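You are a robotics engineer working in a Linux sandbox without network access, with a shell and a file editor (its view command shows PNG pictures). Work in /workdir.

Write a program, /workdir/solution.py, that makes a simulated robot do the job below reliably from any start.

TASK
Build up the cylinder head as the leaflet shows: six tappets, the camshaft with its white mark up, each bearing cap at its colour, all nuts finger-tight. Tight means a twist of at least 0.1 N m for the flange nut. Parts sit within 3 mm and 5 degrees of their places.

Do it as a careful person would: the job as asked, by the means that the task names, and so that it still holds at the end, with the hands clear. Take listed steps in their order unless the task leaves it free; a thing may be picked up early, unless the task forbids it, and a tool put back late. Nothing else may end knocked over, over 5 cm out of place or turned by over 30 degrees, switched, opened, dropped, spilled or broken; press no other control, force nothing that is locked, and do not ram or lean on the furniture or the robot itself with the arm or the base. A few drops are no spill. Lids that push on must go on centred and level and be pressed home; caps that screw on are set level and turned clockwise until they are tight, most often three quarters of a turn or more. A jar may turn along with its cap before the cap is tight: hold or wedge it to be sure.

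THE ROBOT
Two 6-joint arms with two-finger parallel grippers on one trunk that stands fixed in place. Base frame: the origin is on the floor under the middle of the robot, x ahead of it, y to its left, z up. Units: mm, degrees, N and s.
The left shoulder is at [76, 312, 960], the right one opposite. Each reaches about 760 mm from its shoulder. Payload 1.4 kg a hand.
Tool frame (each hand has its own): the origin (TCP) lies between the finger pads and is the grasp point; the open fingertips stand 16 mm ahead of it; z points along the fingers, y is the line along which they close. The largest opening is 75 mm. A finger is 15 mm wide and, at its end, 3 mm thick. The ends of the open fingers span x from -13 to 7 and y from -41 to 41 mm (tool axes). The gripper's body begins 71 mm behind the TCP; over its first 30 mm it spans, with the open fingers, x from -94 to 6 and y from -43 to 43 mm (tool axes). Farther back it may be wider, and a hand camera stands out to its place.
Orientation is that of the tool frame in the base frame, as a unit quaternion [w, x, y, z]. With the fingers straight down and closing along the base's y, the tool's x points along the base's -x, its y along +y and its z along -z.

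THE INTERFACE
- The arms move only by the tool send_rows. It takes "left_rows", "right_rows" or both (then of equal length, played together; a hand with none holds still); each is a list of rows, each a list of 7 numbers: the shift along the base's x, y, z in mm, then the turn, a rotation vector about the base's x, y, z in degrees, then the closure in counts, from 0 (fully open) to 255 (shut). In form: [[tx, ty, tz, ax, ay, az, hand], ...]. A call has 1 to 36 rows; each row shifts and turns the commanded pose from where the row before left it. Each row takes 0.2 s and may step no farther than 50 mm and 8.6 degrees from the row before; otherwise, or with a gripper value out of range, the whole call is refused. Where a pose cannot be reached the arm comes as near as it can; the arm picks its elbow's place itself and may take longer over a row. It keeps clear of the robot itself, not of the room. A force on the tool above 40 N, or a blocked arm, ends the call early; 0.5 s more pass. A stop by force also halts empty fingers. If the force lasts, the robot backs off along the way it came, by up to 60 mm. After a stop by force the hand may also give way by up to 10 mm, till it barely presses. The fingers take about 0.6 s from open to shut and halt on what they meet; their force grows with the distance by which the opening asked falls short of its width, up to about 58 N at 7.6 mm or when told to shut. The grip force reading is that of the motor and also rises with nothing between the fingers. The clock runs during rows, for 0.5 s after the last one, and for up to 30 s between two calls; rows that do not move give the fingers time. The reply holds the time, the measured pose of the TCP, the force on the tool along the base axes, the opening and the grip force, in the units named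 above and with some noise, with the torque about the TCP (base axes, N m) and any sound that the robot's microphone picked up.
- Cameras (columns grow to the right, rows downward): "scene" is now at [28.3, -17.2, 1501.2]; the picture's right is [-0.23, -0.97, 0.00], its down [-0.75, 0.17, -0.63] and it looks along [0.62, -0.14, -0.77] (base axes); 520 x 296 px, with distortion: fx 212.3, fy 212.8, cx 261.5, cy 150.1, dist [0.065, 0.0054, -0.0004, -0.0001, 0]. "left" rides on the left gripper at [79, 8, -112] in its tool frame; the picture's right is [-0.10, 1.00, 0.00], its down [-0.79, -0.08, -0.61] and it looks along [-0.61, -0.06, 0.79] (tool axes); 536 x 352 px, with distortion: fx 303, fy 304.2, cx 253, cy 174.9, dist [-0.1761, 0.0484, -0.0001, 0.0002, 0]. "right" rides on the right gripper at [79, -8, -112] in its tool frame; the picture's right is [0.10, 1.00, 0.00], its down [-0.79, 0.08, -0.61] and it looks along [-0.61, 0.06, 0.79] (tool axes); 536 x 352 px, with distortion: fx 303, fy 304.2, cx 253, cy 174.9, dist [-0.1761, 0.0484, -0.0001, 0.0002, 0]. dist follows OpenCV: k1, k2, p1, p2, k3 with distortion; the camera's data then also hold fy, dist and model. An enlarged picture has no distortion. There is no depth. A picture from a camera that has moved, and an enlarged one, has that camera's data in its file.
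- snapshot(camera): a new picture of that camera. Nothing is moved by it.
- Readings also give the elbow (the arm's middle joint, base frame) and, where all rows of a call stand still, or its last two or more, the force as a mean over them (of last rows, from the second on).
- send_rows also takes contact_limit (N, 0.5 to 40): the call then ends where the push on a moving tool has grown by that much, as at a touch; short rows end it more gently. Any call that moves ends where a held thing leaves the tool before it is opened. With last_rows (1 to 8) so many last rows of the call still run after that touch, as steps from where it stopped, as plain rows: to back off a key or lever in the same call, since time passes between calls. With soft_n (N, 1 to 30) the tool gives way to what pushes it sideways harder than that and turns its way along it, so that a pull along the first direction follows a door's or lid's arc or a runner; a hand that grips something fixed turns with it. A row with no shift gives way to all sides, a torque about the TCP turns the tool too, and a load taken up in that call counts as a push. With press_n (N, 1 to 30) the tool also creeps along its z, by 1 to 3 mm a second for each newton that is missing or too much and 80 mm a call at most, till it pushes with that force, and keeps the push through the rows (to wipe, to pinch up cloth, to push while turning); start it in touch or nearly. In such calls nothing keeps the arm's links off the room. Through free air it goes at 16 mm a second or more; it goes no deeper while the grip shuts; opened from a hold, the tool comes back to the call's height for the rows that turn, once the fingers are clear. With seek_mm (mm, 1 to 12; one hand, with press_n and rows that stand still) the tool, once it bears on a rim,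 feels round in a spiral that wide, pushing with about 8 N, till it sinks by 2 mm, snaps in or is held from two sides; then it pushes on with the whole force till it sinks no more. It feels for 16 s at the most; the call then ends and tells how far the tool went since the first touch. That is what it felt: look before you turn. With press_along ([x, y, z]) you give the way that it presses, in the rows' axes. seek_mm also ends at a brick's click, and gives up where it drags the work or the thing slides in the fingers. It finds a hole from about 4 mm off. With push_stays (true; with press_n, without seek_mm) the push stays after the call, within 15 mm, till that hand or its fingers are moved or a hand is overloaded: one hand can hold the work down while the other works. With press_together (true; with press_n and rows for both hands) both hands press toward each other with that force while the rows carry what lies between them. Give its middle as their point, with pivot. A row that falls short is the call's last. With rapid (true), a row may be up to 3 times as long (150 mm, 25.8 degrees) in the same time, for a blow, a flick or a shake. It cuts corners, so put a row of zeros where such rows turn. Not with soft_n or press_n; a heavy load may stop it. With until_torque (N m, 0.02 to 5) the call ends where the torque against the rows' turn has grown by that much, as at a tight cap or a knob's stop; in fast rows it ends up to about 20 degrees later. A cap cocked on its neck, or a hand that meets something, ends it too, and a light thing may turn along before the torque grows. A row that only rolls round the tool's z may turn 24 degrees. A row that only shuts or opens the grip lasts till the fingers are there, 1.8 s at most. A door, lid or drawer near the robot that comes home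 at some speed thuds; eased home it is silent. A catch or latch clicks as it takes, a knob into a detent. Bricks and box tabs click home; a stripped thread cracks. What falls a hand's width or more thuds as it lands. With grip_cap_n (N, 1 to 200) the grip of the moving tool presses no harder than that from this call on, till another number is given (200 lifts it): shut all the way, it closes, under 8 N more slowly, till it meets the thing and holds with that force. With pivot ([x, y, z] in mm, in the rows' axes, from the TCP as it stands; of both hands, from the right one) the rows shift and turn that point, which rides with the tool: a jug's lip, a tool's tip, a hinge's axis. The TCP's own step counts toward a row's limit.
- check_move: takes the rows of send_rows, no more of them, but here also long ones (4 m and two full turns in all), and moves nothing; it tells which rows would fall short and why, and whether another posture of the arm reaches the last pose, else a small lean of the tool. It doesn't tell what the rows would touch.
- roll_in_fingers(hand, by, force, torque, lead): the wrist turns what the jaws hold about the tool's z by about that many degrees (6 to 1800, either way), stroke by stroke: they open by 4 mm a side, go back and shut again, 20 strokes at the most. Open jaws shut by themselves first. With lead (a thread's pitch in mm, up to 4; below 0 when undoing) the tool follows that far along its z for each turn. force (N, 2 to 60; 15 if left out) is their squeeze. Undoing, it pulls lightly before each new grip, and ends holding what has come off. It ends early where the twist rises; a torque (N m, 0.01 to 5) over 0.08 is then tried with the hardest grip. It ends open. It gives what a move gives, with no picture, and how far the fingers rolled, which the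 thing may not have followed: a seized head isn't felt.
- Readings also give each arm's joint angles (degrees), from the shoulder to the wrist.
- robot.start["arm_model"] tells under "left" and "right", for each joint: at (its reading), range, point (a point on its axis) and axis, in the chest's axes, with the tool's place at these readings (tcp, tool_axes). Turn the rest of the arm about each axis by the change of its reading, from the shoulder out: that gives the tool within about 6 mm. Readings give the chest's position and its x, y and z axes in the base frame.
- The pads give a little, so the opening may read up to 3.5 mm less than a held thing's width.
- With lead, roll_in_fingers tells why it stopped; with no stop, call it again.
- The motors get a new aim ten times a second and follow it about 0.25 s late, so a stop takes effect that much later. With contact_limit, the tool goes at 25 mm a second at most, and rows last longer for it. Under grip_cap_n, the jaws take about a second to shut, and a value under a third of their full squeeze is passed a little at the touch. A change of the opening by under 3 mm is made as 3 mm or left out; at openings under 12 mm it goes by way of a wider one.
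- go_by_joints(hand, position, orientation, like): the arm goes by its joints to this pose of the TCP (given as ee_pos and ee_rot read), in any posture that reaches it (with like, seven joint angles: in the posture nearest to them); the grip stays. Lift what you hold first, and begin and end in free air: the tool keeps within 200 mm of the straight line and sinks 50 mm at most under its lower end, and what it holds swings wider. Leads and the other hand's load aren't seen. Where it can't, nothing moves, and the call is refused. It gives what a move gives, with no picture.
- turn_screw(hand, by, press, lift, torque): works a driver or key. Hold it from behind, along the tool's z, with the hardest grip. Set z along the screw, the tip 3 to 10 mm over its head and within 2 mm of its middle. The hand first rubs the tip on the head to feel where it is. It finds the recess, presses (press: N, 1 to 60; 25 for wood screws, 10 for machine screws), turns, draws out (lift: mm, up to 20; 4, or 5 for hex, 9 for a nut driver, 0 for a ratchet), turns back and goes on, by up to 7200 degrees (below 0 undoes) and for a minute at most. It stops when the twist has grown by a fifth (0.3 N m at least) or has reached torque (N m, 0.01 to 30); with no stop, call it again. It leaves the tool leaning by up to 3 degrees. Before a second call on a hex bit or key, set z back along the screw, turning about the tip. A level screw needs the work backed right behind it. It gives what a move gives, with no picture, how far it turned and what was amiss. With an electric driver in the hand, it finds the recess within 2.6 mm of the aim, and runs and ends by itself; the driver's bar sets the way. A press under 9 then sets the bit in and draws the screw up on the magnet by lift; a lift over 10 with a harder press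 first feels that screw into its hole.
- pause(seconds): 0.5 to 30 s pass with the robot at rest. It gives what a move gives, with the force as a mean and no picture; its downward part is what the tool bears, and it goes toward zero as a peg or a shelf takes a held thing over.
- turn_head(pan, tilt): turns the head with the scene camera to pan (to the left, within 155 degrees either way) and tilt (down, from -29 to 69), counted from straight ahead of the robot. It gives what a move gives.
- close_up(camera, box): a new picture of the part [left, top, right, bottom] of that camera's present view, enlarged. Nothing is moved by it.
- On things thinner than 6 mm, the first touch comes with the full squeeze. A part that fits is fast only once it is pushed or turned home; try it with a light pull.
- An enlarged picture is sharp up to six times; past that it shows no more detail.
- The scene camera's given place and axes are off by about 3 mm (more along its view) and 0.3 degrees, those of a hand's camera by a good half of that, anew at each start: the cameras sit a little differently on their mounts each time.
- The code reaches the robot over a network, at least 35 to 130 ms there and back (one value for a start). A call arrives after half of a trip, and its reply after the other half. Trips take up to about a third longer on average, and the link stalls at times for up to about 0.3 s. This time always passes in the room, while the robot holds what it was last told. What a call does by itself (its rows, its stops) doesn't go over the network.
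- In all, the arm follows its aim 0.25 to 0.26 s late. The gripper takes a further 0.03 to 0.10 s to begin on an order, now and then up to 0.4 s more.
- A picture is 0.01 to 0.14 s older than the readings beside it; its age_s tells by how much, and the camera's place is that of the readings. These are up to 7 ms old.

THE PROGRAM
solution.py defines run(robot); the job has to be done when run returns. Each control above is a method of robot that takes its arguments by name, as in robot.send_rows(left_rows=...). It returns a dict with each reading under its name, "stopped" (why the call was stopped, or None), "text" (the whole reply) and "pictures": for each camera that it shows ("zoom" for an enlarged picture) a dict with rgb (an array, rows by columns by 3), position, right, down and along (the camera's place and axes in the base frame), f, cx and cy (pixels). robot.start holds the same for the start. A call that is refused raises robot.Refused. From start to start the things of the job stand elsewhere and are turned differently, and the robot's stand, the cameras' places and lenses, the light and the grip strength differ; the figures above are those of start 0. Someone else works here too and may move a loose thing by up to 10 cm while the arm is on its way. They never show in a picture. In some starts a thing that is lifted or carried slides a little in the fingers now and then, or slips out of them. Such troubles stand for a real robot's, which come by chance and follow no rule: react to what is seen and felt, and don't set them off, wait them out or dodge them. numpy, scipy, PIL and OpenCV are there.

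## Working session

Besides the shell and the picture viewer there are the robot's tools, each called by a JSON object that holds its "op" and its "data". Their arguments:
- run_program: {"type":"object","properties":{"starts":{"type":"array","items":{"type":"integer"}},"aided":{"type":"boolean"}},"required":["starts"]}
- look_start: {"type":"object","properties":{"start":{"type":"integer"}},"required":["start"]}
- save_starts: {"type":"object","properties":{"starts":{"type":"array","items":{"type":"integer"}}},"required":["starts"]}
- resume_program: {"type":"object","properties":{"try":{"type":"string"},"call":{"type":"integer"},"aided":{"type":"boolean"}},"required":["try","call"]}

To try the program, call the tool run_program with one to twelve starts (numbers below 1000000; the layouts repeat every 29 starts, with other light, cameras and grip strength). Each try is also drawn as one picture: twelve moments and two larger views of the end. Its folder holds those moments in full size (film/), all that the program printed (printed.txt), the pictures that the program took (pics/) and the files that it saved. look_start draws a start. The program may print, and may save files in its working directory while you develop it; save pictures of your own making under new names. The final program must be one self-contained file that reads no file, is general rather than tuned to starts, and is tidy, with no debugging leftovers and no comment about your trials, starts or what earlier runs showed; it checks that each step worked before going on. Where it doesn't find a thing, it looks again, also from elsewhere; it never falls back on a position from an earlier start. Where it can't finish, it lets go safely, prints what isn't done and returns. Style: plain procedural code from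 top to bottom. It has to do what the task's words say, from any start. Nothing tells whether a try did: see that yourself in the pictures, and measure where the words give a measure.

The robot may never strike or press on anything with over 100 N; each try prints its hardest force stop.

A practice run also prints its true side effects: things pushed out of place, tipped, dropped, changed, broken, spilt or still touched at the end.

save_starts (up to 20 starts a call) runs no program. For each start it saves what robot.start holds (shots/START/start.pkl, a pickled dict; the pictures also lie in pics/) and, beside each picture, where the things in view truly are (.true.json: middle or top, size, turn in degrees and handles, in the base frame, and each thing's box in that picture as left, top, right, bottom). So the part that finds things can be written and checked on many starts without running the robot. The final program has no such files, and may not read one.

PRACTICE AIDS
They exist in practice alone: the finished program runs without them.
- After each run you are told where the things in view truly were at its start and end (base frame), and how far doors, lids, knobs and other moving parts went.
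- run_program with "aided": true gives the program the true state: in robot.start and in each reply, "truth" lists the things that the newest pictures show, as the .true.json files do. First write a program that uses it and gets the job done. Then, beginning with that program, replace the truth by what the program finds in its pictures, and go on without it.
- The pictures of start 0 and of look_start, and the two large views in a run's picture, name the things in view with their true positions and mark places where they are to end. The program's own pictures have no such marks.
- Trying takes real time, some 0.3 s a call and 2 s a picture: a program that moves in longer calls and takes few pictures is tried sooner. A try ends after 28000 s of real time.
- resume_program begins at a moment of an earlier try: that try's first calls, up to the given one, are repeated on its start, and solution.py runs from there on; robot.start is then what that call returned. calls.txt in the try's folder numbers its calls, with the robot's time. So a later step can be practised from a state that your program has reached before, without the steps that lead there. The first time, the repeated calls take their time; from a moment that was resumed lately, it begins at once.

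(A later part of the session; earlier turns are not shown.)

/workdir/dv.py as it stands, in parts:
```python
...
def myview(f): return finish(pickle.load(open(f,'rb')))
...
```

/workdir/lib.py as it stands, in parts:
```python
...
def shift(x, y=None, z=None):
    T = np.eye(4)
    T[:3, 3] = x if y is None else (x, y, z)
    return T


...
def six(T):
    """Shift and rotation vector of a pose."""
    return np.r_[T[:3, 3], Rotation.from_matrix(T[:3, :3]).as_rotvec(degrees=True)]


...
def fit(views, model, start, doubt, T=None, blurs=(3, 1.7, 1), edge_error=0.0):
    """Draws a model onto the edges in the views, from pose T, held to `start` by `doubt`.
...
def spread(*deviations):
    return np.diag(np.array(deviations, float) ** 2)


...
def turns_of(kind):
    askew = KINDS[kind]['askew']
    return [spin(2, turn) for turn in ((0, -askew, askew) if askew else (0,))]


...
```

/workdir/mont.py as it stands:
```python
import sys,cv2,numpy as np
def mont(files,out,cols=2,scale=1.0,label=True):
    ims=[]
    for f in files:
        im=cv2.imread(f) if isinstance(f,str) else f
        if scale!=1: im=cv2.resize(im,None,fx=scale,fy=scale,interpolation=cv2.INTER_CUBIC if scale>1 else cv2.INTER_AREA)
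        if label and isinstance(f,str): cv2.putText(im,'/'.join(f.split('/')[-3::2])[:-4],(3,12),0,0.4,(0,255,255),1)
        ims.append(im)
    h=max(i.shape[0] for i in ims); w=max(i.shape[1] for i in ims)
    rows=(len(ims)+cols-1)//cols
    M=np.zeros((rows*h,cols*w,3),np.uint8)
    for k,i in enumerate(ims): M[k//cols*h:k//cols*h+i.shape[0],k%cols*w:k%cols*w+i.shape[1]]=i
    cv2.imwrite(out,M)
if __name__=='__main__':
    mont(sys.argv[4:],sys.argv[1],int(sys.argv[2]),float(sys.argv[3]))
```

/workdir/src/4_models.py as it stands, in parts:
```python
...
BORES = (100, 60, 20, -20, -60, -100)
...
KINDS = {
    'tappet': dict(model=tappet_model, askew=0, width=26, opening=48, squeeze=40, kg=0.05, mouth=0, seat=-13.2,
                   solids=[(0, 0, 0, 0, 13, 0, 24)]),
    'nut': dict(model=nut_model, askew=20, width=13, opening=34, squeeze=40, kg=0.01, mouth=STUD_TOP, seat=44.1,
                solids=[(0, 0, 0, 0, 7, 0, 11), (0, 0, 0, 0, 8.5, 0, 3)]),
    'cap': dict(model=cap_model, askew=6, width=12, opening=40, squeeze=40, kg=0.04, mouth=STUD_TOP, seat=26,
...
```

View /workdir/tmp/a.png

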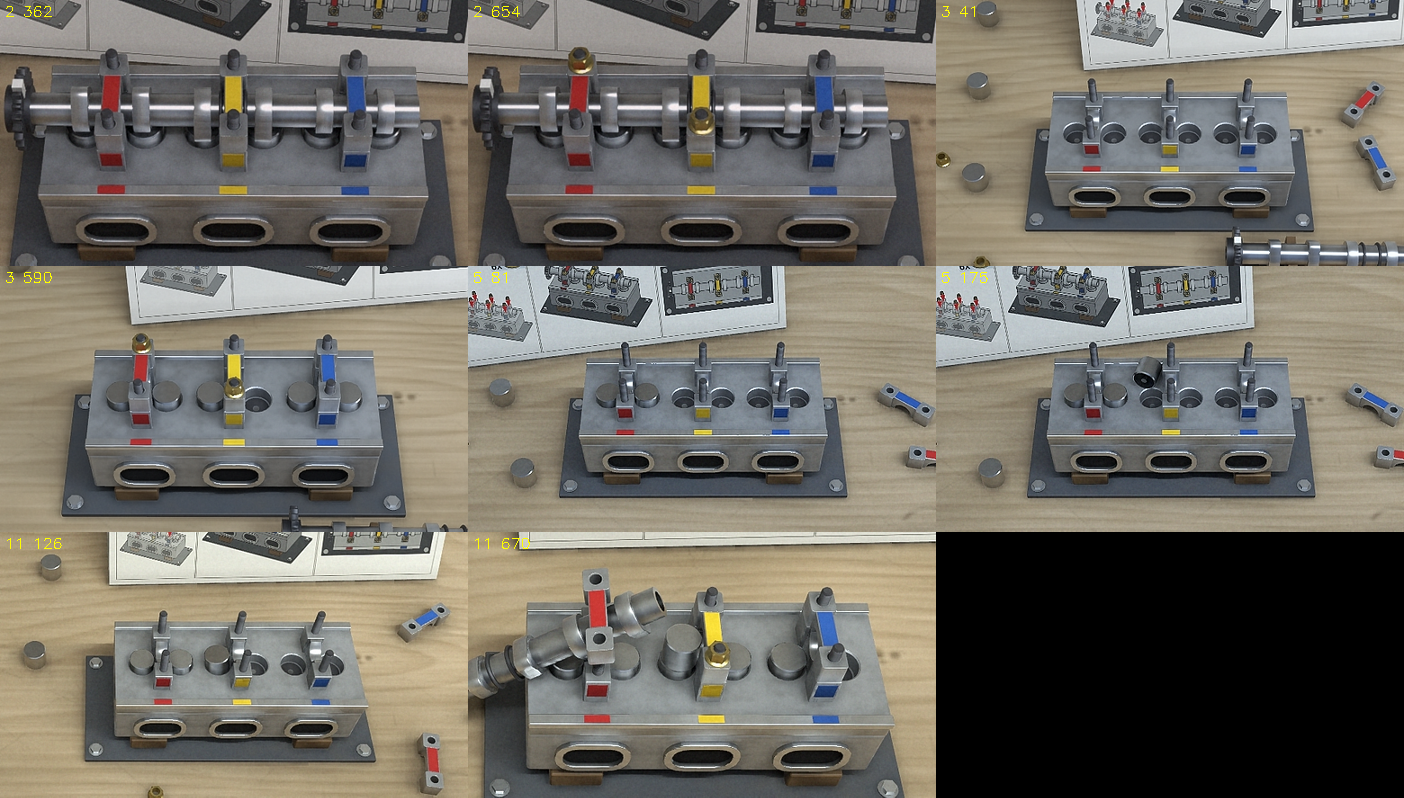

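```bash
cd /workdir && cat > tmp/b.py <<'E'
from dv import *
import time
def seen(v,kn,place):
    kind=KINDS[kn]; T=shift(*place,kind['seat'])
    doubt={'camshaft': spread(1, 2, 2, 1, 5, 1), 'cap': spread(0.5, 0.5, 3, 2, 4, 1)}.get(kn, spread(0.5, 0.5, 3, 2, 2, kind['askew'] or 0.01))
    fits=[fit([v],kind['model'],shift(0,0,h)@T@turn,doubt,blurs=(3,1.7,1)) for h in np.arange(0,kind['mouth']-kind['seat']+2,2) for turn in (turns_of('nut') if kn=='nut' else (np.eye(4),))]
    F,_,s=max(fits,key=lambda f:f[2]); return '%.2f/%-5.1f'%(s,F[2,3]),F
for r,n in ((2,362),(2,654),(3,41),(3,260),(3,590),(5,81),(5,175),(11,126),(11,300),(11,670)):
    v=myview('runs/026_start%d/my/%04d.pkl'%(r,n)); t0=time.time()
    T,_,s=fit([v],head_model,np.eye(4),spread(1,1,1,.1,.1,.1)); 
    print(r,n,'head %.2f'%s,six(T))
    print('   tap',*[seen(v,'tappet',(0,y))[0] for y in BORES],'cam',seen(v,'camshaft',(0,0))[0],six(seen(v,'camshaft',(0,0))[1]))
    print('   cap',*[seen(v,'cap',(0,y))[0] for y in (80,0,-80)],'nut',*[seen(v,'nut',(x,y))[0] for y in (80,0,-80) for x in (24,-24)],'%.1fs'%(time.time()-t0))
E
./py tmp/b.py
```

```text
2 362 head 0.55 [-0.04 -0.07 -0.03  0.01 -0.01  0.  ]
   tap 0.37/-13.3 0.45/-1.7  0.37/-2.1  0.34/-1.8  0.40/-1.6  0.40/-7.8  cam 0.59/26.0  [ 0.24  0.24 26.02 -0.16 -0.08 -0.19]
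   cap 0.55/25.8  0.60/26.3  0.53/26.3  nut 0.33/42.1  0.35/43.5  0.32/42.9  0.36/49.5  0.34/42.6  0.32/44.2  1.3s
2 654 head 0.54 [-0.11 -0.08  0.08  0.02 -0.01  0.  ]
   tap 0.37/-1.8  0.44/-3.0  0.39/-1.2  0.36/-1.7  0.43/-1.6  0.39/-7.5  cam 0.59/26.1  [ 0.14  0.17 26.14 -0.17 -0.   -0.2 ]
   cap 0.55/25.0  0.57/27.3  0.54/26.1  nut 0.58/44.3  0.35/48.6  0.34/42.6  0.58/44.5  0.33/42.5  0.33/44.6  1.4s
3 41 head 0.73 [ 0.08  0.09 -0.01 -0.    0.03 -0.  ]
   tap 0.55/-21.0 0.55/-20.6 0.55/-21.0 0.53/-20.8 0.53/-20.5 0.51/-20.7 cam 0.18/27.0  [ 0.17  0.97 27.    0.45 -0.43  0.34]
   cap 0.41/32.3  0.40/29.4  0.39/31.3  nut 0.38/43.8  0.40/58.4  0.39/44.9  0.46/58.4  0.37/44.6  0.40/57.6  1.5s
3 260 head 0.66 [ 0.11  0.12 -0.05 -0.    0.03  0.  ]
   tap 0.48/-11.2 0.49/-12.2 0.50/-11.1 0.53/-20.9 0.54/-11.0 0.47/-12.0 cam 0.17/27.4  [-0.68  0.41 27.4   0.89 -3.25  0.68]
   cap 0.38/31.7  0.41/29.7  0.39/31.5  nut 0.38/44.0  0.39/58.3  0.38/45.0  0.49/45.4  0.38/44.7  0.36/44.3  1.5s
3 590 head 0.61 [ 0.07 -0.07 -0.01  0.02  0.04  0.  ]
   tap 0.42/-11.6 0.53/-11.6 0.47/-11.4 0.50/-20.6 0.51/-11.3 0.42/-12.7 cam 0.14/25.9  [-0.16  0.02 25.89  0.7  -4.82 -0.37]
   cap 0.60/26.2  0.61/27.8  0.60/27.0  nut 0.58/44.6  0.38/44.7  0.40/43.8  0.60/44.7  0.36/43.0  0.39/44.5  1.6s
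5 81 head 0.72 [0.13 0.02 0.08 0.01 0.01 0.  ]
   tap 0.51/-11.1 0.52/-11.5 0.40/-19.3 0.56/-21.2 0.54/-20.9 0.55/-21.2 cam 0.21/28.2  [ 0.08 -0.51 28.18  0.76  0.22  0.09]
   cap 0.43/39.3  0.42/29.0  0.40/26.6  nut 0.41/45.1  0.44/54.7  0.42/60.1  0.49/56.0  0.42/44.1  0.44/44.3  1.6s
5 175 head 0.72 [0.15 0.03 0.08 0.01 0.   0.  ]
   tap 0.49/-11.5 0.52/-11.7 0.44/-19.4 0.56/-21.3 0.54/-20.8 0.54/-21.2 cam 0.22/29.0  [ 0.27  0.47 29.01  0.39  0.74  0.44]
   cap 0.43/36.2  0.40/27.4  0.41/29.0  nut 0.41/45.0  0.43/54.5  0.43/60.1  0.49/55.0  0.40/44.1  0.44/44.5  1.5s
11 126 head 0.68 [ 0.03  0.1   0.17 -0.01  0.03  0.  ]
   tap 0.56/-11.6 0.45/-11.5 0.56/-4.3  0.46/-21.0 0.57/-20.4 0.37/-6.5  cam 0.21/25.7  [ 1.29 -3.06 25.66  1.72 -0.05  1.47]
   cap 0.41/31.2  0.38/28.9  0.34/28.6  nut 0.37/45.5  0.40/44.9  0.37/44.4  0.36/44.6  0.41/44.3  0.39/44.3  1.5s
11 300 head 0.66 [-0.01  0.09  0.22 -0.    0.03  0.01]
   tap 0.56/-10.9 0.43/-11.9 0.47/-11.9 0.41/-11.6 0.58/-10.5 0.35/-6.5  cam 0.21/26.1  [ 1.36 -3.51 26.08  2.04 -2.21  1.35]
   cap 0.42/26.8  0.36/26.8  0.33/28.7  nut 0.36/44.0  0.40/45.8  0.38/44.1  0.34/44.8  0.40/44.1  0.40/44.8  1.3s
11 670 head 0.55 [-0.09  0.07  0.15  0.01 -0.    0.01]
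   tap 0.38/-2.0  0.38/-13.0 0.40/-1.9  0.37/-11.9 0.46/-11.3 0.31/-12.6 cam 0.18/26.7  [-0.84 -0.44 26.7   0.21 -0.59 -0.48]
   cap 0.72/50.9  0.58/26.2  0.63/26.4  nut 0.34/39.8  0.29/54.4  0.36/43.9  0.64/44.2  0.36/43.0  0.40/44.2  1.2s
```

```bash
cd /workdir && cat > tmp/b.py <<'E'
from dv import *
import time
KINDS['tappet']['seat']=-11.5
def seen(v,b,kn,place):
    kind=KINDS[kn]; T=shift(*place,kind['seat'])
    doubt={'camshaft': spread(1, 2, 2, 1, 5, 1), 'cap': spread(0.5, 0.5, 3, 2, 4, 1)}.get(kn, spread(0.5, 0.5, 2, 2, 2, kind['askew'] or 0.01))
    fits=[fit([v],kind['model'],shift(0,0,h)@T@turn,doubt,blurs=(3,1.7,1)) for h in np.arange(0,kind['mouth']-kind['seat']+3,2) for turn in (turns_of('nut') if kn=='nut' else (np.eye(4),))]
    G=[(s-fit([b],kind['model'],F,1e-6*np.eye(6),blurs=(1,))[2],s,F) for F,_,s in fits]
    g,s,F=max(G,key=lambda f:f[0]); return '%5.2f/%-5.1f'%(g,F[2,3]),F
for r,m,n in ((2,362,654),(3,41,147),(3,41,260),(3,260,281),(3,281,375),(3,375,590),(5,81,175),(11,126,224),(11,224,300),(11,300,426),(11,436,554),(11,554,670)):
    b,v=[myview('runs/026_start%d/my/%04d.pkl'%(r,k)) for k in (m,n)]; t0=time.time()
    print(r,m,n,'tap',*[seen(v,b,'tappet',(0,y))[0] for y in BORES],'cam',seen(v,b,'camshaft',(0,0))[0])
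    print('          cap',*[seen(v,b,'cap',(0,y))[0] for y in (80,0,-80)],'nut',*[seen(v,b,'nut',(x,y))[0] for y in (80,0,-80) for x in (24,-24)])
E
./py tmp/b.py
```

```text
2 362 654 tap  0.03/-1.3   0.02/2.5    0.08/-6.7   0.04/-1.5   0.03/-2.6   0.01/-3.9  cam  0.01/26.1 
          cap  0.07/32.5   0.09/27.5   0.02/45.2  nut  0.28/44.2   0.03/56.5   0.03/51.3   0.25/44.3   0.03/49.2   0.03/53.1 
3 41 147 tap  0.21/-11.9  0.31/-12.1  0.30/-11.4  0.01/-16.9  0.01/-1.2   0.02/-13.9 cam -0.00/26.7 
          cap  0.01/39.2   0.03/38.4   0.01/52.6  nut  0.02/59.7   0.00/57.0   0.03/44.4   0.06/44.7   0.05/44.5   0.02/58.0 
3 41 260 tap  0.21/-11.0  0.30/-11.5  0.30/-10.5  0.01/-5.9   0.36/-10.1  0.23/-12.0 cam -0.01/26.5 
          cap  0.02/45.8   0.03/38.4   0.02/31.4  nut  0.01/44.1   0.01/56.7   0.03/45.3   0.07/44.8   0.04/44.6   0.04/60.8 
3 260 281 tap  0.00/-10.9  0.01/-6.6   0.02/-0.7   0.02/-0.8   0.01/-10.1  0.01/-12.1 cam  0.00/28.0 
          cap  0.02/52.6   0.03/38.3   0.01/30.9  nut  0.03/59.6   0.02/44.9   0.03/44.5   0.02/59.4   0.04/44.7   0.01/57.5 
3 281 375 tap -0.01/-6.5   0.05/-11.3 -0.00/-1.5   0.02/-0.9  -0.02/-2.0   0.04/3.5   cam  0.00/33.2 
          cap  0.24/26.6   0.23/26.7   0.25/27.2  nut  0.09/50.5   0.05/45.0   0.05/48.2   0.00/61.6   0.09/50.2   0.07/44.6 
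3 375 590 tap  0.03/-0.9   0.01/-11.1  0.07/-1.1   0.08/-1.8   0.02/-11.5  0.02/-1.6  cam  0.01/25.9 
          cap  0.07/32.8   0.08/27.8   0.01/46.6  nut  0.25/45.2   0.03/54.8   0.05/44.3   0.21/44.6   0.02/60.1   0.01/60.9 
5 81 175 tap  0.01/-0.8   0.01/-12.4  0.11/2.6    0.03/-16.5  0.01/2.0    0.01/1.5   cam  0.02/36.6 
          cap  0.03/52.3   0.02/58.5   0.02/43.1  nut  0.02/45.7   0.02/44.0   0.03/57.0   0.00/55.7   0.02/55.6   0.02/53.1 
11 126 224 tap  0.00/-4.3   0.01/-0.3   0.23/-11.5  0.04/-8.1   0.01/-0.9   0.01/4.7   cam  0.01/27.6 
          cap  0.01/27.7   0.02/43.9   0.02/56.1  nut  0.04/45.5   0.03/45.0   0.05/60.4   0.05/45.5   0.02/44.3   0.05/44.8 
11 224 300 tap  0.02/-1.2   0.02/-1.8   0.00/-0.4   0.17/-11.6  0.33/-10.6  0.02/-8.2  cam  0.00/24.1 
          cap  0.02/53.6   0.02/26.8   0.02/47.9  nut  0.02/45.1   0.03/45.3   0.02/44.2   0.02/57.9   0.04/60.4   0.03/60.1 
11 300 426 tap  0.13/3.5    0.07/-13.5  0.17/-6.7   0.06/-5.1   0.05/-11.5  0.03/-1.9  cam  0.15/35.5 
          cap  0.03/52.8   0.15/30.2   0.10/33.4  nut  0.07/43.1   0.10/61.7   0.11/42.4   0.10/60.0   0.13/48.1   0.06/44.5 
11 436 554 tap -0.04/-2.0  -0.04/-1.2   0.19/9.5    0.01/3.9   -0.03/-1.5   0.02/-8.8  cam -0.08/29.1 
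          cap  0.48/50.9   0.26/26.2   0.39/26.6  nut  0.13/57.8   0.03/54.6   0.06/49.2   0.10/43.2   0.10/42.6   0.02/44.2 
11 554 670 tap  0.01/-11.0  0.01/-1.6   0.02/-2.2   0.05/-4.9   0.01/-10.6  0.01/2.8   cam  0.01/29.6 
          cap  0.01/51.6   0.05/32.3   0.01/33.5  nut  0.03/48.4   0.03/52.7   0.01/59.6   0.29/44.5   0.02/59.8   0.03/60.3 
```

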